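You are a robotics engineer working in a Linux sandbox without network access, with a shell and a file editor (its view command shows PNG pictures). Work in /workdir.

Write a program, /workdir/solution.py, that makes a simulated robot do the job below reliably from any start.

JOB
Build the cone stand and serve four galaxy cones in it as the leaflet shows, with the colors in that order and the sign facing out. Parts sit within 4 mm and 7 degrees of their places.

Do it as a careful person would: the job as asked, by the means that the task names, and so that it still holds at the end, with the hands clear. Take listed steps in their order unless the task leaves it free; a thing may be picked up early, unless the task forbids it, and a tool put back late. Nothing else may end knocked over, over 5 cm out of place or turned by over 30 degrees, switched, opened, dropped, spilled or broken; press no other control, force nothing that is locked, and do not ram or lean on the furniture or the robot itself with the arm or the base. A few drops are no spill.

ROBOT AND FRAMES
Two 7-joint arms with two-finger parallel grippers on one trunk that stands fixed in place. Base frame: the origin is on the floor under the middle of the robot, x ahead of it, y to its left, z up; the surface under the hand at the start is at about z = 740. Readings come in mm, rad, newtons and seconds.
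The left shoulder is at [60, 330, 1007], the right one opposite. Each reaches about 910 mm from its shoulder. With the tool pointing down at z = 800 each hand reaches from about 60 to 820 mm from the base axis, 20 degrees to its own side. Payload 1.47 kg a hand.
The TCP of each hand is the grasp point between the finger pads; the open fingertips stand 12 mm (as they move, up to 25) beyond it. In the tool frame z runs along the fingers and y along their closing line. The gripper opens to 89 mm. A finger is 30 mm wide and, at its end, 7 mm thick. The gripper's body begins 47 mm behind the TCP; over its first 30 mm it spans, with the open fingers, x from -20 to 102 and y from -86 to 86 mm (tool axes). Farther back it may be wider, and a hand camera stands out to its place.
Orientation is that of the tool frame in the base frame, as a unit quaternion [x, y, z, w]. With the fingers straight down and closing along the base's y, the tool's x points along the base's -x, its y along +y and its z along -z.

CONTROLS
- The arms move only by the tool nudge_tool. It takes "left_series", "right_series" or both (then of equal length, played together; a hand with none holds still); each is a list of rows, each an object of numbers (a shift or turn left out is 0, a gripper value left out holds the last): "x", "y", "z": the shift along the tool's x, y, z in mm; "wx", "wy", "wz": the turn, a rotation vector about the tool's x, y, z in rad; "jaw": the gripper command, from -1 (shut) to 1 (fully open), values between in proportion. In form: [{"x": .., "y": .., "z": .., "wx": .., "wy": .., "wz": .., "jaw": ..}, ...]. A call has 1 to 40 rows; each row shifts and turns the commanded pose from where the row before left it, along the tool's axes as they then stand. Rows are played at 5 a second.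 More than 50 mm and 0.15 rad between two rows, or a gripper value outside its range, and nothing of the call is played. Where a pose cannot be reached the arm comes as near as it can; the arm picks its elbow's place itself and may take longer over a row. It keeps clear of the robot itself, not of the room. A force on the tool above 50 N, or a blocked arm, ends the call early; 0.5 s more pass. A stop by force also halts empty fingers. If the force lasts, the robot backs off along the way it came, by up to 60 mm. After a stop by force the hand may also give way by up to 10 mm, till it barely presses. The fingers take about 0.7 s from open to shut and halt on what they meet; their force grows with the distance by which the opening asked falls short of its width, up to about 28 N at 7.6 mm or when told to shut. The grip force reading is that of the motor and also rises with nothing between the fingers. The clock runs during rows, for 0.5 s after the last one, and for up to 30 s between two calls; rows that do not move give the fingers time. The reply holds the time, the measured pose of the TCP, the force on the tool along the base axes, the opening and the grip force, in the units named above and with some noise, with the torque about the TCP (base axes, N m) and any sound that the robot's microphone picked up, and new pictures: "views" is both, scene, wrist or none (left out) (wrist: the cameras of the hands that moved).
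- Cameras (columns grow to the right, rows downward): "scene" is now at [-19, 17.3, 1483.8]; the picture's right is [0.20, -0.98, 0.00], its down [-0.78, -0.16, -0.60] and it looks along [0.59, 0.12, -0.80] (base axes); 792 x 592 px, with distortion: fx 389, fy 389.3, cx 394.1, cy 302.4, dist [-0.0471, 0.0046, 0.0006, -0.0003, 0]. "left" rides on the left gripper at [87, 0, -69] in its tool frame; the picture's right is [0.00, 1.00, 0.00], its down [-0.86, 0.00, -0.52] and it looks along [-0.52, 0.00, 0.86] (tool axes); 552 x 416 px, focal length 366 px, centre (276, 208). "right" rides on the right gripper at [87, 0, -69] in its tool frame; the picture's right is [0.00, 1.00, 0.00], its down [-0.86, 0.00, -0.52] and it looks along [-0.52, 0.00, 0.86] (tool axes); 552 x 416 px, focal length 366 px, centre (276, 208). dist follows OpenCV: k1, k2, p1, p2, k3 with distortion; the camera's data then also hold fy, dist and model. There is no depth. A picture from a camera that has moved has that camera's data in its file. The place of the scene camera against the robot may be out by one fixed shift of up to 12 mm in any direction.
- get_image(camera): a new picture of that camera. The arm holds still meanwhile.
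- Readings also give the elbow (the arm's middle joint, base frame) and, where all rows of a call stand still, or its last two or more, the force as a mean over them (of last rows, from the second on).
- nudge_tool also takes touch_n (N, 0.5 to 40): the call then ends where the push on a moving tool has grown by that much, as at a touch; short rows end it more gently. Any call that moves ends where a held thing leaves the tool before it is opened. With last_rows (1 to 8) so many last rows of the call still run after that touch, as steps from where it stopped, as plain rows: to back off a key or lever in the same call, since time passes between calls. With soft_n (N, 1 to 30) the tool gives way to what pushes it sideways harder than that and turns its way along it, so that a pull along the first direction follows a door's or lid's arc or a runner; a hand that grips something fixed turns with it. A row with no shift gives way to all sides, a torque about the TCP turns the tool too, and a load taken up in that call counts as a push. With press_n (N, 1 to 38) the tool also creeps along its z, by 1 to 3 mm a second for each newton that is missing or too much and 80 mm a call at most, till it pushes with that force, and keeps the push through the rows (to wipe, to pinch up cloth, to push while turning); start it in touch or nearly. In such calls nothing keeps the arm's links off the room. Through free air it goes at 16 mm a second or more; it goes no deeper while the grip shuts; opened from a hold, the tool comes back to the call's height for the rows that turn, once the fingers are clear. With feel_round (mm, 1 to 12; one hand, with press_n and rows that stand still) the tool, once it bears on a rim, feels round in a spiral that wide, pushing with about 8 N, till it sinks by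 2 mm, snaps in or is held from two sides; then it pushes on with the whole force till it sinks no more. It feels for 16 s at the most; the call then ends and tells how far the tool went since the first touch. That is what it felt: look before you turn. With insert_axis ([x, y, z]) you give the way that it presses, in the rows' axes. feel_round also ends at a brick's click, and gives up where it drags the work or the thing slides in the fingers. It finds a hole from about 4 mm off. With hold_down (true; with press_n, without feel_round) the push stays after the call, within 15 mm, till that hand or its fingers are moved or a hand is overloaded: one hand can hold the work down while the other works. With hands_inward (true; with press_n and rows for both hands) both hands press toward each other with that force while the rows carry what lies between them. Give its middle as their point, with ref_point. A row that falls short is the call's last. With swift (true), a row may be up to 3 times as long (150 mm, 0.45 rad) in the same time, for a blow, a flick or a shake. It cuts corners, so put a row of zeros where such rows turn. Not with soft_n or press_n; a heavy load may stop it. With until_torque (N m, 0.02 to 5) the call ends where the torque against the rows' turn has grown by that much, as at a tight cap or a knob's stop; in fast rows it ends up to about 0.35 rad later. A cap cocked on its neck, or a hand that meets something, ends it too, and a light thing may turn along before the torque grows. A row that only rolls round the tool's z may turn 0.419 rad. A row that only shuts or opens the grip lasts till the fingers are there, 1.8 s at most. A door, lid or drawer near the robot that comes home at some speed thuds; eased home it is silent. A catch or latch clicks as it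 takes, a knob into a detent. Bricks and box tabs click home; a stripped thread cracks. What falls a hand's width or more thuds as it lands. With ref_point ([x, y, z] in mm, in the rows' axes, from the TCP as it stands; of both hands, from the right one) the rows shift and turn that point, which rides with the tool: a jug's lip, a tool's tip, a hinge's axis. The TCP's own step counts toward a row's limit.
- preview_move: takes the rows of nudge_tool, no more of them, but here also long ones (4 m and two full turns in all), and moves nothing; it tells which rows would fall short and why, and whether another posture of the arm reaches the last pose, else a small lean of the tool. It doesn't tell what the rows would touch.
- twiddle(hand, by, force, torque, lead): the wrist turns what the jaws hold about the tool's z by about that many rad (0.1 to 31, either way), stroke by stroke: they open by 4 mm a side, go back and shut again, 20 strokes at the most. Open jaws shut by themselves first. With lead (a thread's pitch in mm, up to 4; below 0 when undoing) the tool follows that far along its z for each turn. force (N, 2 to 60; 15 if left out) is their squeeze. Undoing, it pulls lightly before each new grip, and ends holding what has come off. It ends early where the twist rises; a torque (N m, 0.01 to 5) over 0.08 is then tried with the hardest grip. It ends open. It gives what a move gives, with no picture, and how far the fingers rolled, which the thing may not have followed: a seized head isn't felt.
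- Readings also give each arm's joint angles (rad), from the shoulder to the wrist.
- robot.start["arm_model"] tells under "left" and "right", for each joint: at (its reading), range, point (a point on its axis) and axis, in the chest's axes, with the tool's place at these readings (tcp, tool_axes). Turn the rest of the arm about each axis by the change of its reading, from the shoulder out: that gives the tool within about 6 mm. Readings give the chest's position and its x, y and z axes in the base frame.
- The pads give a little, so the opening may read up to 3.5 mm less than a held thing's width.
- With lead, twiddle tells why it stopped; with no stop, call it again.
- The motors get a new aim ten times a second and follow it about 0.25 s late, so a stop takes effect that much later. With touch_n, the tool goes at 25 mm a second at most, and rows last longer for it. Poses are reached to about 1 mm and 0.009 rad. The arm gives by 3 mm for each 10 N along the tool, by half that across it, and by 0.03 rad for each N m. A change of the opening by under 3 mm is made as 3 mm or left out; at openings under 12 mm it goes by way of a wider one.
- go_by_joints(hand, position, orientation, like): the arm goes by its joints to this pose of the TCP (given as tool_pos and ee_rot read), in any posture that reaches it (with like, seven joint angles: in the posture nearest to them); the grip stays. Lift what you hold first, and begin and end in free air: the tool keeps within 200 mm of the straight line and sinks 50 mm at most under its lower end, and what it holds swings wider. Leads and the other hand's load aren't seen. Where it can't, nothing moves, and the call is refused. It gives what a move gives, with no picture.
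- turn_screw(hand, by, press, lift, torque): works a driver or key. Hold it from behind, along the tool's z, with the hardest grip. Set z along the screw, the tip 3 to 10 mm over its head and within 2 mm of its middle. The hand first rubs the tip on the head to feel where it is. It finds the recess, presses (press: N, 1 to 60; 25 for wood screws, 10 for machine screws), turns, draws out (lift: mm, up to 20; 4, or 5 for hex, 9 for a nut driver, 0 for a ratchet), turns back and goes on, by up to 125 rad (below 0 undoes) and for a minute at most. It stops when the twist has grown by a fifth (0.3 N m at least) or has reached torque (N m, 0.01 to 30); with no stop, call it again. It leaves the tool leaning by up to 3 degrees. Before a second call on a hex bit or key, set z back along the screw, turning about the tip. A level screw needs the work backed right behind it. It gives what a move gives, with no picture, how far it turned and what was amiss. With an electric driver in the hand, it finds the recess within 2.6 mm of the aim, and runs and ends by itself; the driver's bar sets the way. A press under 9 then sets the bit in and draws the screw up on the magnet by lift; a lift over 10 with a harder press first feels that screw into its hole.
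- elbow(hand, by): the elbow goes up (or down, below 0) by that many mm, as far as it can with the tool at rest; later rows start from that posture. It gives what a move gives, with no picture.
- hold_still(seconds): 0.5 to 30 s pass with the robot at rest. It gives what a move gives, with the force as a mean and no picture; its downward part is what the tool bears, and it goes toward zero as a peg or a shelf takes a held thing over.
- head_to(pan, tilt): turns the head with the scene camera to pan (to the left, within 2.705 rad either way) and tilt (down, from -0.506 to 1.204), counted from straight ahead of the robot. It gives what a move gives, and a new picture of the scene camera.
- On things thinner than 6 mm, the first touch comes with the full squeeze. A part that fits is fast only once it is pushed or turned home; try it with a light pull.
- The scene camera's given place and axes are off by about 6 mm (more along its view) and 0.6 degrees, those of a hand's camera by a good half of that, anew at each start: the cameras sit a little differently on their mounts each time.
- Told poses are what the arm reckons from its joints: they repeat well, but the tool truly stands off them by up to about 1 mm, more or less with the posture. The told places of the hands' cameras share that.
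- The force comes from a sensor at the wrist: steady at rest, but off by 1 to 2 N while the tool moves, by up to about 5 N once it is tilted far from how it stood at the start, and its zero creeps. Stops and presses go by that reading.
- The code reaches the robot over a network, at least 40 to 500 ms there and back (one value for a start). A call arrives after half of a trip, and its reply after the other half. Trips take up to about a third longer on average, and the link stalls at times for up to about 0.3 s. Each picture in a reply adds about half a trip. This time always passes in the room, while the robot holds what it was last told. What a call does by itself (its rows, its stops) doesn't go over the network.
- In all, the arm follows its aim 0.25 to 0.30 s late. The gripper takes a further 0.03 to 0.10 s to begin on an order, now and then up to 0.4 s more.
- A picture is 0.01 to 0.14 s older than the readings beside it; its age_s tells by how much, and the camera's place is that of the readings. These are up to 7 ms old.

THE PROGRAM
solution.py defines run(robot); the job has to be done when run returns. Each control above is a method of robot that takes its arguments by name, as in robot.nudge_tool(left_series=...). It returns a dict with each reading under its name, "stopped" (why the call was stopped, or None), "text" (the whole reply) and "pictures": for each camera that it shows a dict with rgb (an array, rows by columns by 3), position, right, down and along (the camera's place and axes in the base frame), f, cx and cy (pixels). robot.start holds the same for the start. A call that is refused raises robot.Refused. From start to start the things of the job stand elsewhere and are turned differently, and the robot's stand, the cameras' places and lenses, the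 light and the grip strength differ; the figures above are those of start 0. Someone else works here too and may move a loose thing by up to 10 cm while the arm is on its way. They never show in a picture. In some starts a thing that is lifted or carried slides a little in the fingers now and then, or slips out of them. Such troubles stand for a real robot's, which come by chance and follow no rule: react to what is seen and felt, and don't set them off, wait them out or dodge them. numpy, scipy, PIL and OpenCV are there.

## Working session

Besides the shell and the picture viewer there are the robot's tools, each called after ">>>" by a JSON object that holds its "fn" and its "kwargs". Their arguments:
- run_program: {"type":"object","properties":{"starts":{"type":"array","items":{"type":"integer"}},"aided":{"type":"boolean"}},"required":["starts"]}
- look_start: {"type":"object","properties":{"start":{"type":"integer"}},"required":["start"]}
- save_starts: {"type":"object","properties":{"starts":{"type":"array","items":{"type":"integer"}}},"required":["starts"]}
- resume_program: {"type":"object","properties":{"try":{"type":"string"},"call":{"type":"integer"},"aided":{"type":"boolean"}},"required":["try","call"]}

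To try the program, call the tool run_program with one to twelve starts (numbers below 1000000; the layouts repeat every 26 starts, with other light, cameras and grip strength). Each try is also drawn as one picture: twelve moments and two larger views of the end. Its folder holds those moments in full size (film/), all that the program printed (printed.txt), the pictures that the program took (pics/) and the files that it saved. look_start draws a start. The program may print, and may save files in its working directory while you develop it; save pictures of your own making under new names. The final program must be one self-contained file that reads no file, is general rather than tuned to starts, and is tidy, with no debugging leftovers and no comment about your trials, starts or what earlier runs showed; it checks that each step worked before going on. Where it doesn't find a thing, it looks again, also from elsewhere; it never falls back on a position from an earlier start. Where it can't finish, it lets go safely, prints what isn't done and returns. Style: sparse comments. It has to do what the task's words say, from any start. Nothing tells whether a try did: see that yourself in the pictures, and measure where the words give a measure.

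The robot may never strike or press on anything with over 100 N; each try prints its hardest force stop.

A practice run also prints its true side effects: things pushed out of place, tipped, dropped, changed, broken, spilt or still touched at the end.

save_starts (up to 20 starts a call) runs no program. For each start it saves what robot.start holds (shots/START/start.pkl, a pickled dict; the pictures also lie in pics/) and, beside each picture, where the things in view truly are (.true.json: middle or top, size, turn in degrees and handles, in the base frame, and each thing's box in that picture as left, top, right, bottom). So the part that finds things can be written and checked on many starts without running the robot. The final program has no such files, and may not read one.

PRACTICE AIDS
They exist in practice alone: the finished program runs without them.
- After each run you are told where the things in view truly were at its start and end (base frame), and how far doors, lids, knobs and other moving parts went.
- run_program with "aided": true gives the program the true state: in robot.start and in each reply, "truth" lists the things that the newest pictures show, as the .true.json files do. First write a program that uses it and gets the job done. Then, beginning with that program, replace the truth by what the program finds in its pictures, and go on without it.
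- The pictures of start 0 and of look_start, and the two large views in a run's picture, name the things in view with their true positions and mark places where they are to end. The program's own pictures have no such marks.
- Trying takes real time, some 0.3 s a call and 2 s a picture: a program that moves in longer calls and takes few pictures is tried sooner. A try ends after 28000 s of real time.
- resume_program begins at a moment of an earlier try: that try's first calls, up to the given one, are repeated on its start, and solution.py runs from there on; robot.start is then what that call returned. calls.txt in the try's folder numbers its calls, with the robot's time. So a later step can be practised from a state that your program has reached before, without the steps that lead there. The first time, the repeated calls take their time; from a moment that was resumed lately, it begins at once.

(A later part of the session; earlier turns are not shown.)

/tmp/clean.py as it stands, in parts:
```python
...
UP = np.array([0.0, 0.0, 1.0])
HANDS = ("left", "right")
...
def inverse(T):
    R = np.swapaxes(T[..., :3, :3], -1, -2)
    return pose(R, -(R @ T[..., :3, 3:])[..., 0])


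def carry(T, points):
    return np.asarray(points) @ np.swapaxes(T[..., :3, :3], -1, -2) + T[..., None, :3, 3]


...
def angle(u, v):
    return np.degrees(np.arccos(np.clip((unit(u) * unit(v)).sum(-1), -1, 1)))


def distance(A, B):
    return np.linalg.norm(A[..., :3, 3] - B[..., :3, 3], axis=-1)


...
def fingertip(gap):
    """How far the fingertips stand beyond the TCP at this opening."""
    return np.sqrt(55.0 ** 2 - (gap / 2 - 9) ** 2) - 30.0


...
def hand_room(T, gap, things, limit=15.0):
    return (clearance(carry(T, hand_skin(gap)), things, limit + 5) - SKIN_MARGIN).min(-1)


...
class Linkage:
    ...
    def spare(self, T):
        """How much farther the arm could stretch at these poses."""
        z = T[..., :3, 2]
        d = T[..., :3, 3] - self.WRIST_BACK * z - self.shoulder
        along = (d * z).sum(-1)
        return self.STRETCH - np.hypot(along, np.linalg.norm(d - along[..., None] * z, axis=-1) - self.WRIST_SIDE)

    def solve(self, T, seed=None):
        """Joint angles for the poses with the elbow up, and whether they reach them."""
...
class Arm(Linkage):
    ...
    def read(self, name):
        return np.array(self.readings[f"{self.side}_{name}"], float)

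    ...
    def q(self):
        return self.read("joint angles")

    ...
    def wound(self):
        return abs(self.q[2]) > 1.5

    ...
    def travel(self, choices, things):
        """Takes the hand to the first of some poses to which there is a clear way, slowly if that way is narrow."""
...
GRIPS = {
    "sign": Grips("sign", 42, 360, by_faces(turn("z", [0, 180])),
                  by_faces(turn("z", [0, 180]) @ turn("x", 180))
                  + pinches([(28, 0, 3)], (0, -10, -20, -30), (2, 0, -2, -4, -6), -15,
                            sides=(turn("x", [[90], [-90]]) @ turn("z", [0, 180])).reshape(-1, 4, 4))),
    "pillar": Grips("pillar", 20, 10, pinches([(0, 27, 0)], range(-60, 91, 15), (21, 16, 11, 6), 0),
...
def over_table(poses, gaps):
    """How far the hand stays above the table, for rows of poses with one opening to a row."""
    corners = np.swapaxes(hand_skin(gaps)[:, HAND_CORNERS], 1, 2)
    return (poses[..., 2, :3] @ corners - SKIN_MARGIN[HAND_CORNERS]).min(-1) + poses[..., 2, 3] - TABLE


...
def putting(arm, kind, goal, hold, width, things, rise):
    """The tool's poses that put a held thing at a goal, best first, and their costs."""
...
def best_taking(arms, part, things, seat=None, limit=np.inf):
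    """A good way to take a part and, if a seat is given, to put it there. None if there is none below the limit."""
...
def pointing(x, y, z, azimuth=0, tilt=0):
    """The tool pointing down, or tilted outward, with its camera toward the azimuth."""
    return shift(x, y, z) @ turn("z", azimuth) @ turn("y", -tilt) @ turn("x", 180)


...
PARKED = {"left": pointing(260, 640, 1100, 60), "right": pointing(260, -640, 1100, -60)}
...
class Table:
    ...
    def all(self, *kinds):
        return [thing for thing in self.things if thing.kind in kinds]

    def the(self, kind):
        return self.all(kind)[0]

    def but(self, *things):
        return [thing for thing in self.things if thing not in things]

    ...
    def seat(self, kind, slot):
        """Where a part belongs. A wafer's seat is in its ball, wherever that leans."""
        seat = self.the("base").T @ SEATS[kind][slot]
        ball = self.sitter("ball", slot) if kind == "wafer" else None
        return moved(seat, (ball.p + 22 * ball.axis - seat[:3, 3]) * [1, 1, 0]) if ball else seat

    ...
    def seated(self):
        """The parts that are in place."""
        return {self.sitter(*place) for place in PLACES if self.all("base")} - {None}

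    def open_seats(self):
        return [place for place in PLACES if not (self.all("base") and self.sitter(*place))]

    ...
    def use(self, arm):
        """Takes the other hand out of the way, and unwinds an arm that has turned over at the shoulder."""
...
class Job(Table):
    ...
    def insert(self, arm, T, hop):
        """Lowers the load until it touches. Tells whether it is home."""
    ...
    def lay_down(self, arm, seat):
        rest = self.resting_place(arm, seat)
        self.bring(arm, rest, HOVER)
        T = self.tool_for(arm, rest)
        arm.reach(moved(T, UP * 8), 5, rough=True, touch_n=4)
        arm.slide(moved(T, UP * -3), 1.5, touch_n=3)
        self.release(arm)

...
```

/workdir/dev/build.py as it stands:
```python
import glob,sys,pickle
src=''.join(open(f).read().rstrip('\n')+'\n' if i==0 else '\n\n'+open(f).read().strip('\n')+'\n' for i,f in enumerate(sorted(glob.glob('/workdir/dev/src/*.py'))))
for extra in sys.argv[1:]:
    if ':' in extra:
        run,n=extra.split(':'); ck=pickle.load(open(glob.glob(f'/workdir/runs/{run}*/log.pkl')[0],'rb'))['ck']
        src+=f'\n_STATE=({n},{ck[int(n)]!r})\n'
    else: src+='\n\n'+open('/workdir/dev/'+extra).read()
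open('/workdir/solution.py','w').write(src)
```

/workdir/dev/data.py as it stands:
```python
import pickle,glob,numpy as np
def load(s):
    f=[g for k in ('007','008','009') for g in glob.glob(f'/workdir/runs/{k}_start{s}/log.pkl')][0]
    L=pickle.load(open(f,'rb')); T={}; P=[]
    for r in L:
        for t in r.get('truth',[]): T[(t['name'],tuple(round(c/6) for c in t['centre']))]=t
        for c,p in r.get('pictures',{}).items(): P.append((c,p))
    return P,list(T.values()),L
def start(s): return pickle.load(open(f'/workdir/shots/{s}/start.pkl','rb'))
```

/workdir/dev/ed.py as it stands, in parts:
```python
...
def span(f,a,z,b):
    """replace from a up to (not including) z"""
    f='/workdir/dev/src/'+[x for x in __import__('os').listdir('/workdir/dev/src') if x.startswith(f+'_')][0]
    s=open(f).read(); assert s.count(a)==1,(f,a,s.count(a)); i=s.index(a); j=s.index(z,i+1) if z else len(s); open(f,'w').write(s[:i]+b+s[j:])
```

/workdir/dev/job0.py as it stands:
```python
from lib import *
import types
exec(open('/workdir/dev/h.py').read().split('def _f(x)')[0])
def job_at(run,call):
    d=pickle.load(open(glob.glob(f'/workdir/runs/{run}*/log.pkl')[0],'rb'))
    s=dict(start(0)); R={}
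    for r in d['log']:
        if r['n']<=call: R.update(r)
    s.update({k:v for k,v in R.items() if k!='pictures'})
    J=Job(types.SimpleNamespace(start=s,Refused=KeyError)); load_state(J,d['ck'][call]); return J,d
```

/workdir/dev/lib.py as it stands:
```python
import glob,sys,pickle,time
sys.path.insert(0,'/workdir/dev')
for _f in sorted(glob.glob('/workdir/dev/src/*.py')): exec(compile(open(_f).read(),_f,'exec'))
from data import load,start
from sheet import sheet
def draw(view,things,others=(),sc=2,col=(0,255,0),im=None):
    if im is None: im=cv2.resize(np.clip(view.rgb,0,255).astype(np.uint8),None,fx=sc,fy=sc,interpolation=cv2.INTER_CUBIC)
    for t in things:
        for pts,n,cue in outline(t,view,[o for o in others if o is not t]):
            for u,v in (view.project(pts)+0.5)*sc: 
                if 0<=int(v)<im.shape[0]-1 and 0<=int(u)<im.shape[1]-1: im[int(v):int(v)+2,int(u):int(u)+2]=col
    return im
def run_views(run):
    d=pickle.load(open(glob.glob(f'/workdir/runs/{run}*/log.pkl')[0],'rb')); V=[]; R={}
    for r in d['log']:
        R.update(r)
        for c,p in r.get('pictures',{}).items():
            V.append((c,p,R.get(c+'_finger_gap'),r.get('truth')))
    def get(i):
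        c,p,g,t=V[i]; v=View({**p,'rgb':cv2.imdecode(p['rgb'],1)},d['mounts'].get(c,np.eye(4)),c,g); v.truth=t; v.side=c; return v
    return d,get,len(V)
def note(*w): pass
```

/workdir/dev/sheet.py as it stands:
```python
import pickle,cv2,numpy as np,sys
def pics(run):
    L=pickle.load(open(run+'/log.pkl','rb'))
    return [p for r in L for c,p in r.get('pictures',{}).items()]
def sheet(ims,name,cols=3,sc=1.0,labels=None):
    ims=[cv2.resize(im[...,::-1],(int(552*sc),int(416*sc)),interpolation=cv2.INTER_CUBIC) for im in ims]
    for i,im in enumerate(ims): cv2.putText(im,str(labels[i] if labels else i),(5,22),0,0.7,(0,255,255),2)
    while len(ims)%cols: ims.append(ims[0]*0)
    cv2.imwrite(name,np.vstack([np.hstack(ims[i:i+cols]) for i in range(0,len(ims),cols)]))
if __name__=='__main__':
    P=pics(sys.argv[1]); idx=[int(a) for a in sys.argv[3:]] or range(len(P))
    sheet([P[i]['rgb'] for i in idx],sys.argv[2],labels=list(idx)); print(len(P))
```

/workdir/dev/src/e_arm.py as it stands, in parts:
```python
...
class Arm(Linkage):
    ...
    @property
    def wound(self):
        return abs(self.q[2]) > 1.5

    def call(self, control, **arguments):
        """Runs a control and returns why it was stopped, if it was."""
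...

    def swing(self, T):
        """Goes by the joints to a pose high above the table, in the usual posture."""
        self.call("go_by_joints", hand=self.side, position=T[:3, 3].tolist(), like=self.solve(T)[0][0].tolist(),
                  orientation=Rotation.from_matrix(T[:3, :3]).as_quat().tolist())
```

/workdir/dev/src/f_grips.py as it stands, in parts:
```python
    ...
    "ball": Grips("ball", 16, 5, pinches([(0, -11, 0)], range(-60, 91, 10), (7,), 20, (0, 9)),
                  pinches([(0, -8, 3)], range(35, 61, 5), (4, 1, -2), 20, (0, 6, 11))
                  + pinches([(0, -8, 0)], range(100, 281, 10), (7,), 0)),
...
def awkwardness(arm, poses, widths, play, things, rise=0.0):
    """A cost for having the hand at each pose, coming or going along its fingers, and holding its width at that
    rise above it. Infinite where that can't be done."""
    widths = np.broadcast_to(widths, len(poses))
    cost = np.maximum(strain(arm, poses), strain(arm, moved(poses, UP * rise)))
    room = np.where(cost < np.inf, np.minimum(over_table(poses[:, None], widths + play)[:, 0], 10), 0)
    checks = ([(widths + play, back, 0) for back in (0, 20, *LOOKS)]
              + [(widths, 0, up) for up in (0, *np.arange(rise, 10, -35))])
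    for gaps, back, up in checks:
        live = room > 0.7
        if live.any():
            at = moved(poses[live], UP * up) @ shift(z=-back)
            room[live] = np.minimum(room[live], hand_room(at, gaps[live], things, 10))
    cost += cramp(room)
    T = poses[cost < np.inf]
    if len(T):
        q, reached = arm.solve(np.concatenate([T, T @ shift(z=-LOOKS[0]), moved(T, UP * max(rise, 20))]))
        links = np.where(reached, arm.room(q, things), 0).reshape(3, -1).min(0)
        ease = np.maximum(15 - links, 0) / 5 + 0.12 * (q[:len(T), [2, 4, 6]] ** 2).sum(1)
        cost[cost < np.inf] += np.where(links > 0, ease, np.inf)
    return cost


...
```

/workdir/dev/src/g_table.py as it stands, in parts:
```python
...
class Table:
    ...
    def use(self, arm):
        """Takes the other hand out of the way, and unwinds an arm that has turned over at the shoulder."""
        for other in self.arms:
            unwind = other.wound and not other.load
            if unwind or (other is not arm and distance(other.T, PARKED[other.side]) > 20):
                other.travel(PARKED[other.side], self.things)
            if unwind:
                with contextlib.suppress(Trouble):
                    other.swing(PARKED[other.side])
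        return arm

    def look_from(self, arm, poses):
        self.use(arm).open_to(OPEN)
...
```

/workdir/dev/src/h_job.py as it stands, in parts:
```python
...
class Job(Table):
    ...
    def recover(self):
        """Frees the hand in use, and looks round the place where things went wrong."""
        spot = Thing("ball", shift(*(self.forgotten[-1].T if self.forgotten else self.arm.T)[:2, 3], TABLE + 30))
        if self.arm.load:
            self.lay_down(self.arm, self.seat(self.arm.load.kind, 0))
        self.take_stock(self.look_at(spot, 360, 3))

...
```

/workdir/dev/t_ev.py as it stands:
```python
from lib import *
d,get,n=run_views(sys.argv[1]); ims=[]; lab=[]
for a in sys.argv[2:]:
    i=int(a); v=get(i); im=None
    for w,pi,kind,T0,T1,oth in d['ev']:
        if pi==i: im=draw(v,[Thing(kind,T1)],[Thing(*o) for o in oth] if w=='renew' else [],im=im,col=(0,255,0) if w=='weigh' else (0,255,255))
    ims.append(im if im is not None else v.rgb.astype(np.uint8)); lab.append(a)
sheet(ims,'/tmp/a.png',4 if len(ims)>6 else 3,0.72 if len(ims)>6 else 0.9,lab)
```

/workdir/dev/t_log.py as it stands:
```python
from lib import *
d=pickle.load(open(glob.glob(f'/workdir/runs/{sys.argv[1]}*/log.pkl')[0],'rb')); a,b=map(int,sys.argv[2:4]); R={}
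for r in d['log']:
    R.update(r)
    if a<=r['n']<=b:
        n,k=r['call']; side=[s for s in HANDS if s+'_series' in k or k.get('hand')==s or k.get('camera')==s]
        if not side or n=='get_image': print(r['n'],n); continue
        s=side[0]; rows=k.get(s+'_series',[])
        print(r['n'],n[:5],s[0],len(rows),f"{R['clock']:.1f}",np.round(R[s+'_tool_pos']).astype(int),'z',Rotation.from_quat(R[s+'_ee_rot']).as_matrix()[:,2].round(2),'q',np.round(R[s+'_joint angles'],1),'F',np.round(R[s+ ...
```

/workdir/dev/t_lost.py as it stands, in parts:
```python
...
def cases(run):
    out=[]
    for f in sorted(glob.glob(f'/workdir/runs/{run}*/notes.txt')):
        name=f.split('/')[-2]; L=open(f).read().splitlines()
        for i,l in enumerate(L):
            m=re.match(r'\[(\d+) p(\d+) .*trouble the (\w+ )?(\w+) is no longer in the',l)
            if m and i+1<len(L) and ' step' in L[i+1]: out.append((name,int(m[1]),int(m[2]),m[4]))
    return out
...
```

```bash
cd /workdir/dev; export OMP_NUM_THREADS=1 OPENBLAS_NUM_THREADS=1; sed -n 101,111p ../runs/045_start265/notes.txt | cut -c1-170; python3 t_log.py 045_start265 389 425 | grep -v "hold_still\|get_image" | cut -c1-150; cat > t_post.py <<'E'
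"""postures seen in all runs: how near the wrist singularity and how far joint 5 went"""
from lib import *
for f in sorted(sum([glob.glob(f'/workdir/runs/{a}*/log.pkl') for a in sys.argv[1:]],[])):
    d=pickle.load(open(f,'rb')); out=[]
    for s in HANDS:
        Q=np.array([[r['n'],*r[s+'_joint angles']] for r in d['log'][2:] if s+'_joint angles' in r])
        out.append(f"{s[0]} |q3|<{np.abs(Q[:,3]).max():.1f} |q5|<{np.abs(Q[:,5]).max():.1f} q6>{Q[:,6].min():.1f} |q7|<{np.abs(Q[:,7]).max():.1f}")
    print(f.split('/')[-2],*out,sep='   ')
E
python3 t_post.py 039 04
```

```text
[389 p79 582s] step 
[389 p79 582s] plan cone@[360, -122, 754]^[0.98, -0.04, 0.19] 3 True 3.78 right 50.19
[397 p80 600s] renew cone [359.0, -122.3, 754.3] d[-0.9, -0.8, 0.1] 0.1deg 0.87 err[-1.0, -0.3, 0.3] tilt78.7/79
[402 p81 605s] renew cone [360.1, -122.4, 754.3] d[1.2, -0.1, -0.1] 0.2deg 0.86 err[0.1, -0.4, 0.3] tilt78.8/79
[407 p81 612s] gripped cone@[360, -122, 754]^[0.98, -0.03, 0.2] 4.90 45.99 48.00 50.19
[413 p83 618s] still cone [359.2, -121.3, 817.5] d[0,0,0] 0.0deg 1.0 err[0.2, -0.3, 0.5] tilt78.8/79
[416 p84 624s] weigh cone [351.5, 97.0, 916.4] d[0.1, 0.2, 0.3] 0.1deg 0.97 err[0.5, -1.0, 1.4] tilt0.3/1
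[416 p84 624s] stand base [451.6, 118.4, 749.3] d[-0.2, -1.6, 0.0] 0.0deg 0.81 462 err[1.6, -1.6, 0.3] tilt0.1/0
[420 p84 634s] insert cone [0.0, 0.0] 0.93 True [1.2, 0.5, 0.2]
[427 p86 642s] renew cone [351.0, 95.6, 805.3] d[-0.5, -0.5, -1.3] 0.3deg 0.99 err[1.0, -0.4, -0.7] tilt0.5/0
[427 p86 642s] step 
390 nudge l 31 589.9 [ 258  640 1099] z [ 0.  0. -1.] q [ 0.1 -0.6 -0.8  2.  -0.4  1.6  0.4] F [0 0 0] g 57.7 
391 elbow l 0 591.2 [ 259  640 1099] z [ 0.  0. -1.] q [-0.4 -0.4 -0.5  2.  -0.2  1.5  0.2] F [0 0 0] g 57.7 
392 nudge r 3 592.8 [ 260 -640 1100] z [-0.  0. -1.] q [-0.2 -0.5 -0.6  2.  -0.2  1.5  0.3] F [0 0 0] g 64.0 
393 nudge r 21 597.8 [ 475 -126  860] z [-0.56  0.02 -0.83] q [ 0.4  0.5 -0.   1.6  0.2  1.5  0.3] F [0 0 0] g 64.0 
394 nudge r 1 598.6 [ 476 -127  862] z [-0.55  0.03 -0.83] q [ 0.4  0.5 -0.   1.6  0.2  1.5  0.3] F [ 0 -1  0] g 64.0 
395 nudge r 1 599.4 [ 476 -126  861] z [-0.55  0.03 -0.83] q [ 0.4  0.5 -0.1  1.6  0.2  1.5  0.3] F [0 0 0] g 64.0 
398 nudge r 7 602.7 [ 445 -126  817] z [-0.56  0.02 -0.83] q [ 0.4  0.5 -0.   1.8  0.2  1.4  0.3] F [0 0 0] g 64.0 
399 nudge r 1 603.5 [ 445 -126  815] z [-0.55  0.03 -0.83] q [ 0.4  0.5 -0.   1.8  0.2  1.4  0.3] F [ 0 -1 -1] g 64.0 
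400 nudge r 1 604.3 [ 445 -125  816] z [-0.55  0.02 -0.83] q [ 0.4  0.5 -0.   1.8  0.2  1.4  0.3] F [ 0  0 -1] g 64.0 
403 nudge r 9 608.0 [ 421 -124  778] z [-0.56  0.03 -0.83] q [ 0.4  0.5 -0.   1.9  0.3  1.3  0.3] F [0 0 0] g 64.0 
404 nudge r 1 608.8 [ 421 -124  778] z [-0.56  0.03 -0.83] q [ 0.4  0.5 -0.   1.9  0.3  1.3  0.3] F [ 0 -1 -1] g 64.0 
405 nudge r 1 609.6 [ 421 -126  778] z [-0.56  0.03 -0.83] q [ 0.4  0.5 -0.   1.9  0.3  1.3  0.3] F [0 0 0] g 64.0 
406 nudge r 3 611.0 [ 422 -125  778] z [-0.55  0.02 -0.83] q [ 0.4  0.5 -0.   1.9  0.3  1.3  0.3] F [0 0 0] g 51.9 
407 nudge r 3 612.4 [ 422 -125  778] z [-0.55  0.02 -0.83] q [ 0.4  0.5 -0.   1.9  0.3  1.3  0.3] F [0 0 0] g 48.0 
410 nudge r 3 614.8 [ 421 -125  791] z [-0.56  0.02 -0.83] q [ 0.4  0.5 -0.   1.9  0.3  1.3  0.3] F [ 0 -1  0] g 48.0 
411 nudge r 10 617.4 [ 422 -124  840] z [-0.56  0.03 -0.83] q [ 0.4  0.4 -0.   1.9  0.2  1.4  0.3] F [0 0 0] g 48.0 
414 nudge r 16 622.5 [344  88 982] z [ 0.51  0.5  -0.7 ] q [ 0.5 -0.2  0.4  2.6 -0.8  0.   0.9] F [1 0 0] g 48.0 
417 nudge r 3 625.1 [344  88 964] z [ 0.5   0.5  -0.71] q [ 0.4 -0.2  0.5  2.5 -0.9 -0.   1. ] F [1 0 0] g 48.0 
418 nudge r 1 625.9 [344  88 964] z [ 0.5   0.5  -0.71] q [ 0.4 -0.2  0.5  2.5 -0.9 -0.   1. ] F [ 1  0 -1] g 48.0 
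419 nudge r 20 630.5 [344  88 888] z [ 0.5   0.49 -0.71] q [-0.1  0.1  1.   2.4 -2.1  0.2  2.1] F [1 0 0] g 48.0 
420 nudge r 17 634.2 [344  88 872] z [ 0.5   0.49 -0.71] q [-0.1  0.2  1.   2.4 -2.1  0.2  2.1] F [1 0 0] g 48.0 stopped in row 15 (right hand): the f
421 nudge r 3 635.6 [344  87 872] z [ 0.5   0.49 -0.71] q [-0.1  0.2  1.   2.4 -2.1  0.2  2.1] F [1 0 0] g 58.1 
422 nudge r 7 637.6 [321  66 904] z [ 0.5   0.49 -0.71] q [-0.1 -0.1  1.   2.4 -2.1 -0.   2.3] F [1 0 0] g 58.1 
425 nudge r 8 641.0 [292  39 942] z [ 0.5   0.5  -0.71] q [ 0.  -0.4  0.8  2.5 -2.2 -0.2  2.4] F [2 0 0] g 58.1 
041_start121   l |q3|<2.3 |q5|<1.6 q6>-0.5 |q7|<2.6   r |q3|<0.9 |q5|<1.5 q6>0.0 |q7|<2.3
041_start136   l |q3|<1.1 |q5|<1.1 q6>-0.6 |q7|<2.5   r |q3|<1.0 |q5|<0.7 q6>-0.6 |q7|<2.0
041_start139   l |q3|<0.7 |q5|<1.2 q6>-0.9 |q7|<2.4   r |q3|<0.8 |q5|<1.2 q6>-0.8 |q7|<1.6
041_start150   l |q3|<1.0 |q5|<1.9 q6>-0.6 |q7|<2.4   r |q3|<1.0 |q5|<2.6 q6>-0.3 |q7|<2.5
041_start151   l |q3|<0.8 |q5|<1.7 q6>-0.8 |q7|<2.4   r |q3|<1.4 |q5|<0.9 q6>-0.7 |q7|<1.6
042_start31   l |q3|<0.3 |q5|<0.1 q6>1.5 |q7|<0.2   r |q3|<1.4 |q5|<1.1 q6>-0.7 |q7|<1.7
043_start211   l |q3|<0.9 |q5|<1.7 q6>0.2 |q7|<2.5   r |q3|<0.9 |q5|<1.7 q6>-0.1 |q7|<2.0
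043_start223   l |q3|<0.7 |q5|<2.4 q6>-1.0 |q7|<2.7   r |q3|<2.7 |q5|<1.7 q6>-0.8 |q7|<2.6
043_start226   l |q3|<1.3 |q5|<1.2 q6>-0.5 |q7|<2.6   r |q3|<0.9 |q5|<1.2 q6>-0.9 |q7|<1.9
043_start230   l |q3|<1.4 |q5|<2.3 q6>-0.0 |q7|<2.4   r |q3|<0.9 |q5|<0.6 q6>-0.3 |q7|<1.7
043_start233   l |q3|<0.7 |q5|<2.3 q6>-0.7 |q7|<2.7   r |q3|<1.2 |q5|<1.6 q6>-0.9 |q7|<2.5
044_start219   l |q3|<1.8 |q5|<3.0 q6>-1.7 |q7|<3.0   r |q3|<2.2 |q5|<1.6 q6>-0.5 |q7|<2.2
044_start221   l |q3|<0.7 |q5|<2.5 q6>0.2 |q7|<2.7   r |q3|<0.8 |q5|<1.4 q6>-0.4 |q7|<2.5
044_start222   l |q3|<0.9 |q5|<2.3 q6>-0.7 |q7|<2.6   r |q3|<0.6 |q5|<0.7 q6>-0.5 |q7|<1.4
044_start231   l |q3|<1.7 |q5|<2.3 q6>-0.5 |q7|<2.5   r |q3|<0.8 |q5|<1.2 q6>-0.6 |q7|<2.2
044_start256   l |q3|<1.4 |q5|<2.3 q6>-0.7 |q7|<2.5   r |q3|<1.0 |q5|<0.7 q6>-0.7 |q7|<1.5
045_start260   l |q3|<1.0 |q5|<1.5 q6>-0.2 |q7|<2.4   r |q3|<1.1 |q5|<1.3 q6>-0.3 |q7|<2.4
045_start261   l |q3|<0.8 |q5|<2.0 q6>0.1 |q7|<2.6   r |q3|<0.8 |q5|<1.1 q6>-0.5 |q7|<2.0
045_start262   l |q3|<1.0 |q5|<1.4 q6>0.1 |q7|<2.5   r |q3|<1.0 |q5|<2.2 q6>-0.3 |q7|<2.6
045_start264   l |q3|<0.6 |q5|<1.0 q6>-0.2 |q7|<2.4   r |q3|<0.7 |q5|<1.2 q6>-0.6 |q7|<1.8
045_start265   l |q3|<0.8 |q5|<1.3 q6>-0.5 |q7|<2.5   r |q3|<2.5 |q5|<3.0 q6>-1.7 |q7|<3.1
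```

```bash
cd /workdir/dev; export OMP_NUM_THREADS=1 OPENBLAS_NUM_THREADS=1; cat > t_flip.py <<'E'
"""calls in which the wrist's joint 6 changed sign or the posture was odd"""
from lib import *
for f in sorted(sum([glob.glob(f'/workdir/runs/{a}*/log.pkl') for a in sys.argv[1:]],[])):
    d=pickle.load(open(f,'rb')); out=[]
    for s in HANDS:
        Q=np.array([[r['n'],*r[s+'_joint angles']] for r in d['log'][2:] if s+'_joint angles' in r])
        for a,b in zip(Q,Q[1:]):
            if (a[6]<0 and b[6]>0.5) or (a[6]<0.1 and b[6]<-0.3 and abs(b[5])>1.2 and np.abs(a-b)[1:].max()>0.5): out.append(f"{s[0]}{b[0]:.0f}:({a[5]:.1f},{a[6]:.1f})>({b[5]:.1f},{b[6]:.1f})")
    print(f.split('/')[-2],*out)
E
python3 t_flip.py 03 04 | cut -c1-420; cat x1.py | head -30
```

```text
030_start2
030_start29 l672:(-0.7,-0.9)>(-0.3,0.7) r122:(0.2,-0.5)>(-0.2,1.5) r686:(0.0,-0.1)>(-0.1,1.5)
030_start32 r121:(-0.0,-0.6)>(-0.3,1.5)
031_start32
032_start2
033_start32
034_start32 r624:(-0.3,-0.6)>(-0.4,1.6)
035_start30 r83:(-0.2,-0.3)>(0.5,1.4) r186:(0.0,-0.6)>(0.1,0.9)
035_start34 r83:(-0.2,-0.3)>(0.6,1.5) r99:(0.1,-0.3)>(0.0,1.3) r139:(0.2,-0.6)>(0.0,0.9)
035_start41 l729:(1.2,-0.1)>(0.1,1.5) r83:(0.2,-0.4)>(0.4,1.3) r121:(0.4,-0.7)>(-0.0,1.5) r571:(-0.1,-0.3)>(0.3,1.0) r605:(1.0,-0.2)>(0.2,1.2)
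035_start44 r81:(-0.4,-0.6)>(0.5,1.0) r97:(-0.1,-0.3)>(-0.4,0.9) r141:(-0.3,-0.7)>(-0.2,1.0)
036_start31 r83:(-0.6,-0.3)>(-0.2,1.2)
036_start35 l197:(0.3,-0.9)>(-0.1,0.7) r87:(-0.5,-0.3)>(-0.1,1.2) r123:(-0.9,-0.4)>(0.3,1.0) r243:(-0.3,-0.0)>(-0.2,1.5)
036_start37
036_start40 r83:(-0.1,-0.3)>(-0.1,1.3) r118:(-0.5,-0.3)>(0.4,1.3)
037_start31 r83:(-0.6,-0.3)>(-0.2,1.3) r122:(-0.3,-0.3)>(-0.1,0.6) r152:(0.5,-0.4)>(1.5,1.4)
037_start35 l496:(-0.2,-0.9)>(-0.2,0.5) l630:(-0.6,-0.2)>(-0.2,1.5) l884:(-0.1,-0.2)>(-0.1,1.5) l4288:(-0.1,-0.2)>(-0.1,1.5) r81:(-0.4,-0.3)>(-0.1,1.2) r419:(0.1,-0.4)>(-0.3,1.5)
037_start40 r80:(0.0,-0.3)>(-0.1,1.3)
037_start42 r60:(0.4,-0.4)>(-0.2,1.5) r80:(-1.2,-0.1)>(0.2,1.2) r106:(-0.3,-0.9)>(0.3,0.8) r128:(-1.4,-0.0)>(0.1,1.0) r156:(-0.2,-0.9)>(0.2,0.8)
037_start46
041_start121 l294:(0.7,-0.2)>(0.5,1.3)
041_start136 r83:(-0.3,-0.2)>(0.6,0.9) r124:(0.1,-0.6)>(0.0,0.9) r458:(-0.0,-0.5)>(-0.4,1.6)
041_start139 l314:(0.1,-0.8)>(0.7,1.5) r83:(0.2,-0.3)>(0.2,1.3) r209:(-0.0,-0.4)>(-0.3,1.5) r485:(0.3,-0.8)>(-0.1,1.5)
041_start150 l318:(-0.4,-0.2)>(0.5,1.0) l397:(-0.5,-0.2)>(0.3,1.3) l514:(-0.3,-0.6)>(-0.2,1.2) r81:(-0.2,-0.3)>(-0.1,1.3) r97:(-0.2,-0.3)>(0.6,1.4) r561:(1.0,-0.0)>(-0.0,0.8)
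041_start151 l274:(-0.1,-0.8)>(0.2,1.2) l665:(-0.4,-0.2)>(-0.2,1.0) l833:(0.2,-0.7)>(-0.0,1.5) r83:(-0.5,-0.3)>(-0.1,1.3) r653:(-0.1,-0.6)>(-0.3,1.5)
042_start31 r122:(-0.4,-0.4)>(-0.1,0.6) r172:(-0.5,-0.7)>(-0.2,0.5) r180:(-0.1,-0.5)>(0.5,1.2) r197:(0.1,-0.2)>(0.5,1.1) r219:(0.2,-0.6)>(-0.2,0.7) r226:(-0.1,-0.6)>(-0.9,0.7) r259:(0.1,-0.5)>(-0.1,1.0) r286:(0.2,-0.5)>(-0.7,0.5) r293:(-0.2,-0.5)>(0.1,1.5) r308:(-0.0,-0.2)>(0.5,1.1) r316:(-0.1,-0.6)>(0.6,1.2) r348:(0.1,-0.6)>(0.6,1.3) r380:(0.3,-0.6)>(0.7,1.4)
043_start211 r80:(-0.6,-0.1)>(-0.0,1.2)
043_start223 l737:(-0.7,-1.0)>(0.1,0.9) r80:(0.3,-0.4)>(0.4,1.4) r120:(0.4,-0.7)>(-0.0,1.5) r808:(0.3,-0.2)>(0.9,0.9) r1018:(1.0,-0.6)>(1.6,-0.4) r1037:(1.1,-0.8)>(-0.2,1.2)
043_start226 l859:(0.3,-0.5)>(0.2,0.7) r83:(0.2,-0.3)>(0.5,1.0) r123:(0.0,-0.6)>(0.1,1.0) r930:(0.7,-0.6)>(-0.2,1.5) r1004:(0.2,-0.3)>(-0.1,1.5)
043_start230 l277:(-1.4,-0.0)>(-0.1,1.2) r84:(-0.3,-0.3)>(-0.1,1.4)
043_start233 l411:(0.1,-0.5)>(-0.2,1.8)
044_start219 l278:(-1.0,-0.3)>(-2.6,-1.7) l279:(-2.6,-1.7)>(-3.0,-1.5) l280:(-3.0,-1.5)>(-0.0,1.5) r125:(0.4,-0.5)>(-0.1,1.5)
044_start221 r84:(0.3,-0.4)>(0.5,1.4)
044_start222 l273:(-1.7,-0.0)>(-0.1,1.0) l706:(0.4,-0.7)>(-0.2,1.5) r80:(0.0,-0.3)>(-0.1,1.3) r194:(0.2,-0.3)>(-0.2,1.5)
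044_start231 l277:(1.0,-0.2)>(0.4,1.6) l319:(-1.8,-0.1)>(0.1,1.4) r83:(-0.1,-0.2)>(0.1,1.1) r122:(0.5,-0.6)>(-0.1,1.5)
044_start256 l276:(-1.4,-0.1)>(0.0,1.2) l833:(0.1,-0.7)>(-0.7,0.9) r81:(-0.5,-0.4)>(-0.1,1.4) r121:(0.4,-0.7)>(-0.1,1.5)
045_start260 l492:(0.2,-0.2)>(-0.3,0.6) r80:(0.2,-0.3)>(0.6,1.4)
045_start261 r83:(-1.1,-0.1)>(0.4,1.3) r122:(-0.4,-0.5)>(-0.0,0.9)
045_start262 r80:(-1.1,-0.3)>(-0.1,1.3)
045_start264 l412:(-0.2,-0.2)>(-0.1,1.4) r83:(-0.3,-0.3)>(0.5,1.4) r129:(0.0,-0.6)>(0.0,0.9)
045_start265 l315:(0.3,-0.2)>(0.1,1.7) r84:(-0.8,-0.3)>(-0.2,1.2) r429:(-2.2,-0.2)>(-1.6,-1.4) r435:(-1.6,-1.4)>(-1.7,-1.3) r437:(-1.7,-1.4)>(-2.4,-1.0) r440:(-2.4,-1.0)>(-2.7,-1.0) r444:(-3.0,-1.0)>(-2.3,-1.5) r449:(-1.8,-1.6)>(-2.5,-1.6) r455:(-2.5,-1.7)>(-2.4,-1.0) r458:(-2.4,-1.0)>(-2.4,-1.1) r459:(-2.4,-1.1)>(-2.9,-0.9) r462:(-2.9,-0.9)>(-2.8,-1.0) r467:(-2.7,-1.1)>(-2.3,-1.0) r470:(-2.3,-1.0)>(-0.1,0.9) r617:(0
_adv=Job.advance
def adv(s):
    if s.open_seats()[0][0]=='ball': raise SystemExit
    _adv(s)
def build(s,_b=Job.build):
    Job.advance=adv
    s.arm=s.arms[0]
    try: _b(s)
    except SystemExit: pass
Job.build=build
```

```bash
cd /workdir/dev; export OMP_NUM_THREADS=1 OPENBLAS_NUM_THREADS=1; for f in ../runs/0[2-4]*/notes.txt; do n=$(grep -c " step" $f); m=$(grep "no longer where it was" $f | grep -v stand | head -3 | sed 's/.*trouble the //; s/ is no.*//' | tr '\n' ','); [ $n -gt 12 ] && echo -n "$(basename $(dirname $f)):$m  "; done; echo; cat t_mc.py
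```

```text
023_start7:purple ball,wafer,  025_start0:wafer,wafer,  025_start1:pink ball,  026_start29:cone,cone,cone,  026_start32:  030_start2:  030_start29:cone,black ball,black ball,  030_start32:cone,cone,  035_start30:  035_start34:  035_start41:  037_start35:  041_start121:pink ball,  041_start136:  041_start139:  041_start150:rail,  041_start151:  042_start31:  043_start211:  043_start223:sign,sign,sign,  043_start226:  043_start233:wafer,wafer,  044_start219:  044_start221:  044_start222:  044_start231:  044_start256:  045_start260:  045_start261:  045_start262:  045_start264:  045_start265:blue ball,  
"""random resting places of dropped parts: can a hand get at them?"""
from lib import *
import multiprocessing as mp,types
WW=pickle.load(open('true_worlds.pkl','rb'))
def scene(s,kind,seed):
    rng=np.random.default_rng([s,seed,len(kind)]); J=Job(types.SimpleNamespace(start=start(s),Refused=KeyError)); J.things=[Thing(*w) for w in WW[s]]; J.order=list(COLOURS); J.begun=True
    J.top=grid(np.arange(230,980,5),np.arange(-480,int(J.the('rail').p[1]+190)//5*5,5),[0])
    base=J.the('base'); n=rng.integers(len(SEATS[kind]))
    for k in SEATS:
        for i,p in enumerate(J.all(k)[:len(SEATS[k])]):
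            sl=J.order.index(p.colour) if p.colour else i; seat=base.T@SEATS[k][sl]
            if k==kind and i>=min(n,len(J.all(k))-1): break
            p.T=seat
        if k==kind: break
    src=p.p.copy(); oth=J.but(p)
    for _ in range(300):
        xy=src[:2]+(seat[:2,3]-src[:2])*rng.uniform()+rng.normal(size=2)*30
        R={'sign':[turn('x',90),turn('x',-90),np.eye(4)],'pillar':[turn('y',90)],'rail':[np.eye(4)],'cone':[turn('y',78.3)],'ball':[np.eye(4),turn('y',42),turn('y',116),turn('y',149)],'wafer':[turn('y',90)]}[kind]
        T=turn('z',rng.uniform(0,360))@R[rng.integers(len(R))]; low=carry(T,p.model.skin)[:,2].min()
        for h in (0,6,9,18):
            U=moved(T,[*xy,TABLE+h-low])
            if clearance(carry(U,p.model.skin)+0.6*UP,oth).min()>0: break
        else: continue
        if h and clearance(np.array([[*xy,TABLE+h-1]]),oth).min()>0: continue
        if kind in('pillar','cone','ball','wafer') and h==0 and rng.uniform()<0.5:
            d=U[:3,1]*rng.choice([-1,1])
            for k in range(50):
                if clearance(carry(moved(U,2*d),p.model.skin)+0.6*UP,oth).min()<=0: break
                U=moved(U,2*d)
        p.T=U; return J,p,seat
    return None
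def one(a):
    r=scene(*a)
    if not r: return a,'none',''
    J,p,seat=r; b=best_taking(J.arms,p,J.but(p))
    near=sorted((t.gap(carry(p.T,p.model.shell)+3*UP).min(),str(t)) for t in J.but(p))
    how='ok' if b else 'FAIL'; t0=time.time(); S=[]
    if not b:
        S=best_shove(J.arms,p,J.but(p)); how="shove" if S else how; S=[S]
    return a,how,f'n{len(S)} {time.time()-t0:.0f}s '+f'{p.p.round().astype(int).tolist()} t{angle(p.axis,UP):.0f} '+' '.join(f'{n}:{g:.0f}' for g,n in near if g<25)
if __name__=='__main__':
    kinds=sys.argv[2:] or list(SEATS); A=[(s,k,i) for k in kinds for s in range(26) for i in range(int(sys.argv[1]))]; C=collections.Counter(); F=[]
    for a,r,t in mp.Pool(2).imap(one,A):
        C[a[1],r]+=1
        if r=='FAIL': print(a,t,flush=True); F.append(a)
    print(dict(C)); pickle.dump(F,open('mc_fail.pkl','wb'))
```

```bash
cd /workdir/dev; export OMP_NUM_THREADS=1 OPENBLAS_NUM_THREADS=1; cat > t_mover.py <<'E'
from lib import *
for f in sorted(glob.glob('/workdir/runs/0[2-4]*/notes.txt')):
    L=open(f).read().splitlines()
    for i,l in enumerate(L):
        if 'no longer where it was' in l and 'stand' not in l:
            name=l.split('trouble the ')[1].split(' is no')[0]
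            old=[x for x in L[:i] if f'plan {name}@' in x]; new=[x for x in L[i:i+25] if f'seek {name.split()[-1]}@' in x]
            if old and new:
                a=np.array(eval(old[-1].split('@')[1].split(']')[0]+']')); b=np.array(eval(new[0].split('@')[1].split(']')[0]+']'))
                print(f.split('/')[-2],name,a,b,np.linalg.norm((a-b)[:2]).round(),l.split(']')[0])
E
python3 t_mover.py; python3 t_ev.py 045_start265 115 116 122 123
```

```text
022_start7 pink ball [678  96 763] [680  11 762] 85.0 [557 p83 1035s
023_start7 purple ball [ 541 -187  771] [ 605 -185  771] 64.0 [370 p71 688s
023_start7 wafer [484  67 907] [ 617 -248  782] 342.0 [864 p162 1577s
025_start1 pink ball [543 246 763] [489 205 763] 68.0 [557 p98 904s
030_start29 cone [ 605 -326  762] [ 610 -332  755] 8.0 [431 p83 692s
030_start29 black ball [748 106 768] [749 106 765] 1.0 [633 p120 1023s
030_start29 black ball [749 106 765] [747 106 767] 2.0 [656 p124 1064s
030_start29 black ball [747 106 767] [749 106 764] 2.0 [670 p127 1090s
030_start29 black ball [749 106 764] [750 111 765] 5.0 [685 p130 1122s
030_start29 black ball [750 111 765] [750 111 768] 0.0 [703 p133 1159s
030_start29 black ball [750 111 768] [750 111 768] 0.0 [726 p137 1197s
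030_start29 black ball [750 111 768] [749 110 769] 1.0 [747 p140 1234s
030_start32 cone [360   2 754] [359   2 755] 1.0 [554 p99 838s
034_start32 cone [359   2 754] [359   2 754] 0.0 [577 p3 876s
041_start121 pink ball [ 427 -208  763] [ 379 -120  763] 100.0 [584 p113 1048s
041_start150 rail [651 373 766] [651 372 764] 1.0 [310 p63 578s
043_start223 sign [ 529 -197  754] [630  66 858] 282.0 [695 p136 1121s
043_start223 sign [ 527 -211  753] [ 527 -211  753] 0.0 [716 p141 1166s
043_start223 sign [ 527 -211  753] [621  74 858] 300.0 [747 p147 1236s
043_start223 wafer [652  27 920] [694 129 748] 110.0 [885 p174 1527s
043_start233 wafer [ 667 -100  784] [ 692 -100  783] 25.0 [759 p140 1279s
043_start233 wafer [ 739 -100  784] [764 -99 784] 25.0 [915 p169 1559s
045_start265 blue ball [ 889 -204  762] [ 947 -125  763] 98.0 [599 p116 901s
```

View /tmp/a.png

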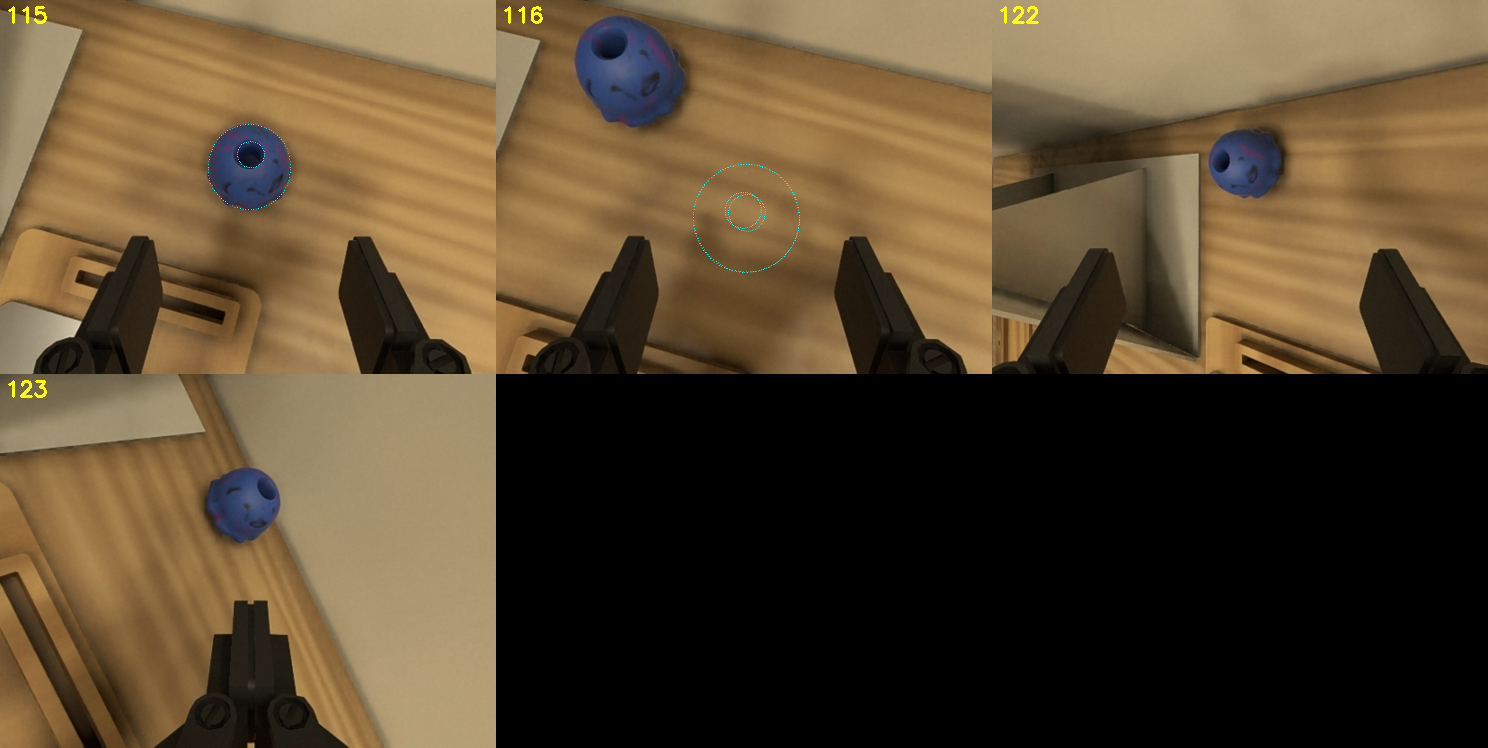

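```bash
cd /workdir/dev; export OMP_NUM_THREADS=1 OPENBLAS_NUM_THREADS=1; cat > e2.py <<'E'
import sys; sys.path.insert(0,'/workdir/dev'); from ed import *
sub('e','''    def wound(self):
        return abs(self.q[2]) > 1.5
''','''    def wound(self):
        """Whether the arm has turned over at the shoulder or the wrist."""
        return abs(self.q[2]) > 1.5 or (abs(self.q[4]) > 1.5 and self.q[5] < -0.1)
''')
sub('e','''    def swing(self, T):''','''    def unwind(self, T, things):
        """Goes as near to a high pose as a wound arm can, and from there into the usual posture."""
        with contextlib.suppress(Trouble):
            self.travel(T, things)
        if distance(self.T, T) < 150:
            with contextlib.suppress(Trouble):
                self.swing(T)

    def swing(self, T):''')
span('g','''        """Takes the other hand out of the way''','''        return arm

    def look_from''','''        """Unwinds the arms, and takes the other hand out of the way."""
        for other in self.arms:
            if other.wound:
                other.unwind(pointing(440, other.shoulder[1], 1100, tilt=20), self.things)
            if other is not arm and distance(other.T, PARKED[other.side]) > 20:
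                other.travel(PARKED[other.side], self.things)
''')
sub('h','''            self.lay_down(self.arm, self.seat(self.arm.load.kind, 0))''','''            self.lay_down(self.use(self.arm), self.seat(self.arm.load.kind, 0))''')
sub('f','''        cost[cost < np.inf] += np.where(links > 0, ease, np.inf)''','''        # A straight wrist may turn over.
        ease += 2 * np.exp(-(q[:, 5] / 0.3) ** 2).reshape(3, -1).max(0)
        cost[cost < np.inf] += np.where(links > 0, ease, np.inf)''')
sub('f','''range(35, 61, 5), (4, 1, -2), 20, (0, 6, 11))''','''range(35, 61, 5), range(4, -18, -3), 20, (0, 6, 11))''')
E
python3 e2.py; cat > t1.py <<'E'
from job0 import *
J,d=job_at('045_start265',609)
p=[b for b in J.all('ball') if b.colour=='blue'][0]; print(p.p)
t0=time.time(); t=best_taking(J.arms,p,J.but(p)); print(time.time()-t0)
if t:
    T=p.T@t.spin@t.hold; print(t.cost,t.width,T[:3,3],T[:3,2],t.arm.spare(T),carry(inverse(T),[p.p]),fingertip(t.width))
g=GRIPS['ball']; print(len(g.T))
J,d=job_at('045_start265',389)
p=[c for c in J.all('cone') if c not in J.seated()][0]
t=best_taking(J.arms,p,J.but(p),J.seat('cone',3)); print(t.cost)
P,c=putting(t.arm,'cone',J.seat('cone',3),t.hold,t.width,J.things,110); print(c[:5].round(1),t.arm.solve(P[:5])[0].round(1))
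E
python3 t1.py
```

```text
[ 947.43407834 -124.73541729  762.51533852]
0.03355884552001953
195
4.442473714678365
[0.8 0.8 0.9 1.1 1.2] [[ 1.3  0.2 -0.1  2.2 -1.1  0.9  2.1]
 [ 1.2  0.2 -0.1  2.3 -1.3  0.7  2.1]
 [ 1.2  0.1 -0.   2.4 -1.4  0.6  2.1]
 [ 0.7  0.7  0.1  1.4  0.5  1.6 -2.5]
 [ 1.1  0.1 -0.   2.4 -1.6  0.4  2.1]]
```

```bash
cd /workdir/dev; export OMP_NUM_THREADS=1 OPENBLAS_NUM_THREADS=1; cat > t1.py <<'E'
from job0 import *
J,d=job_at('045_start265',609)
p=[b for b in J.all('ball') if b.colour=='blue'][0]; print(p.p,J.arms[1].shoulder,J.the('leaflet').p)
g=GRIPS['ball']; poses=p.T@g.spins@g.T[:,None]; sp=J.arms[1].spare(poses)
for i in np.argsort(-sp.max(1))[:14]:
    T=poses[i,sp[i].argmax()]; c=carry(inverse(T),[p.p])[0]
    print(round(sp[i].max(),1),'w',g.width[i].round(1),'cost',g.cost[i].round(1),'tilt',angle(T[:3,2],-UP).round(),'centre beyond tip',(c[2]-fingertip(g.width[i])).round(1),'x',c[0].round(1),'over',over_table(T[None,None],g.width[i:i+1]+6).round(1),'room',hand_room(T,g.width[i]+6,J.but(p)).round(1))
E
python3 t1.py
```

```text
[ 947.43407834 -124.73541729  762.51533852] [  60.1 -330.1 1006.9] [769.14978307 155.13056389 740.00009522]
0.1 w 39.0 cost 27.1 tilt 61.0 centre beyond tip 13.0 x 6.9 over [[9.2]] room 4.1
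-0.9 w 40.0 cost 24.0 tilt 56.0 centre beyond tip 12.4 x 6.6 over [[11.2]] room 11.2
-1.3 w 39.0 cost 27.8 tilt 61.0 centre beyond tip 13.0 x 0.9 over [[14.4]] room 8.9
-2.5 w 39.0 cost 28.4 tilt 61.0 centre beyond tip 13.0 x -4.1 over [[18.8]] room 13.4
-2.9 w 40.0 cost 24.7 tilt 56.0 centre beyond tip 12.4 x 0.6 over [[16.2]] room 15.0
-3.3 w 43.3 cost 22.4 tilt 61.0 centre beyond tip 10.0 x 6.9 over [[7.7]] room 4.8
-4.1 w 43.8 cost 21.0 tilt 56.0 centre beyond tip 9.4 x 6.6 over [[9.6]] room 9.6
-4.7 w 43.3 cost 23.1 tilt 61.0 centre beyond tip 10.0 x 0.9 over [[13.]] room 10.1
-4.7 w 40.0 cost 25.4 tilt 56.0 centre beyond tip 12.4 x -4.4 over [[20.4]] room 15.0
-4.9 w 40.5 cost 21.9 tilt 51.0 centre beyond tip 11.9 x 6.1 over [[13.3]] room 13.3
-5.8 w 43.3 cost 23.7 tilt 61.0 centre beyond tip 10.0 x -4.1 over [[17.4]] room 14.5
-6.1 w 43.8 cost 21.8 tilt 56.0 centre beyond tip 9.4 x 0.6 over [[14.6]] room 14.6
-6.5 w 46.1 cost 17.0 tilt 61.0 centre beyond tip 7.0 x 6.9 over [[6.5]] room 2.2
-7.2 w 46.4 cost 18.7 tilt 56.0 centre beyond tip 6.4 x 6.6 over [[8.]] room 8.0
```

```bash
cd /workdir/dev; export OMP_NUM_THREADS=1 OPENBLAS_NUM_THREADS=1; cat > e3.py <<'E'
import sys; sys.path.insert(0,'/workdir/dev'); from ed import *
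sub('f','range(4, -18, -3), 20','range(4, -9, -3), 20')
E
python3 e3.py; cat > x1.py <<'E'
_adv=Job.advance
def adv(s):
    if len(s.open_seats())<8: raise SystemExit
    _adv(s)
def build(s,_b=Job.build):
    Job.advance=adv
    try: _b(s)
    except SystemExit: pass
Job.build=build
E
python3 build.py h.py x1.py 045_start265:427
```

```text
(no output)
```

>>> {"fn": "resume_program", "kwargs": {"try": "045_start265", "call": 427, "aided": true}}

```text
start 265: the program ran to its end; ended at 702 s after 39 calls; force stops 0; side effects: none; picture: runs/046_start265/film.png
truly, at the start (base frame, mm): cone stand base middle [450.0, 120.0, 749.0], turned -175.0 degrees; galaxy sign middle [797.0, -165.0, 772.0], turned -90.0 degrees; stand pillar middle [593.0, 5.0, 782.0], turned 86.0 degrees; stand pillar middle [494.0, -6.0, 782.0], turned -73.0 degrees; holed rail middle [651.0, 421.0, 764.0], turned 0.0 degrees; waffle cone middle [532.0, 595.0, 754.0], turned 114.0 degrees; blue ice cream ball middle [890.0, -202.0, 762.0], turned -159.0 degrees; wafer roll middle [616.0, -198.0, 783.0], turned -90.0 degrees; waffle cone middle [360.0, 377.0, 754.0], turned -79.0 degrees; pink ice cream ball middle [692.0, -264.0, 762.0], turned -7.0 degrees; wafer roll middle [652.0, -198.0, 783.0], turned -90.0 degrees; waffle cone middle [601.0, 323.0, 754.0], turned 16.0 degrees; black ice cream ball middle [721.0, -85.0, 771.0], turned 82.0 degrees; wafer roll middle [688.0, -198.0, 783.0], turned -90.0 degrees; waffle cone middle [745.0, 583.0, 754.0], turned 108.0 degrees; purple ice cream ball middle [638.0, -101.0, 771.0], turned -105.0 degrees
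truly, at the end (base frame, mm): cone stand base middle [450.0, 120.0, 749.0], turned -175.0 degrees; galaxy sign middle [446.0, 162.0, 774.0], turned -175.0 degrees; stand pillar middle [305.0, 92.0, 791.0], turned 72.0 degrees; stand pillar middle [599.0, 119.0, 791.0], turned -78.0 degrees; holed rail middle [452.0, 106.0, 828.0], turned 5.0 degrees; waffle cone middle [418.0, 102.0, 805.0], turned 139.0 degrees; blue ice cream ball middle [890.0, -202.0, 762.0], turned -159.0 degrees; wafer roll middle [616.0, -198.0, 783.0], turned -90.0 degrees; waffle cone middle [554.0, 114.0, 805.0], turned 145.0 degrees; pink ice cream ball middle [692.0, -264.0, 762.0], turned -7.0 degrees; wafer roll middle [652.0, -198.0, 783.0], turned -90.0 degrees; waffle cone middle [486.0, 109.0, 805.0], turned 51.0 degrees; black ice cream ball middle [721.0, -85.0, 771.0], turned 82.0 degrees; wafer roll middle [688.0, -198.0, 783.0], turned -90.0 degrees; waffle cone middle [351.0, 97.0, 805.0], turned 150.0 degrees; purple ice cream ball middle [351.0, 99.0, 877.0], turned 45.0 degrees
The stand is built and the four cones are served.
```

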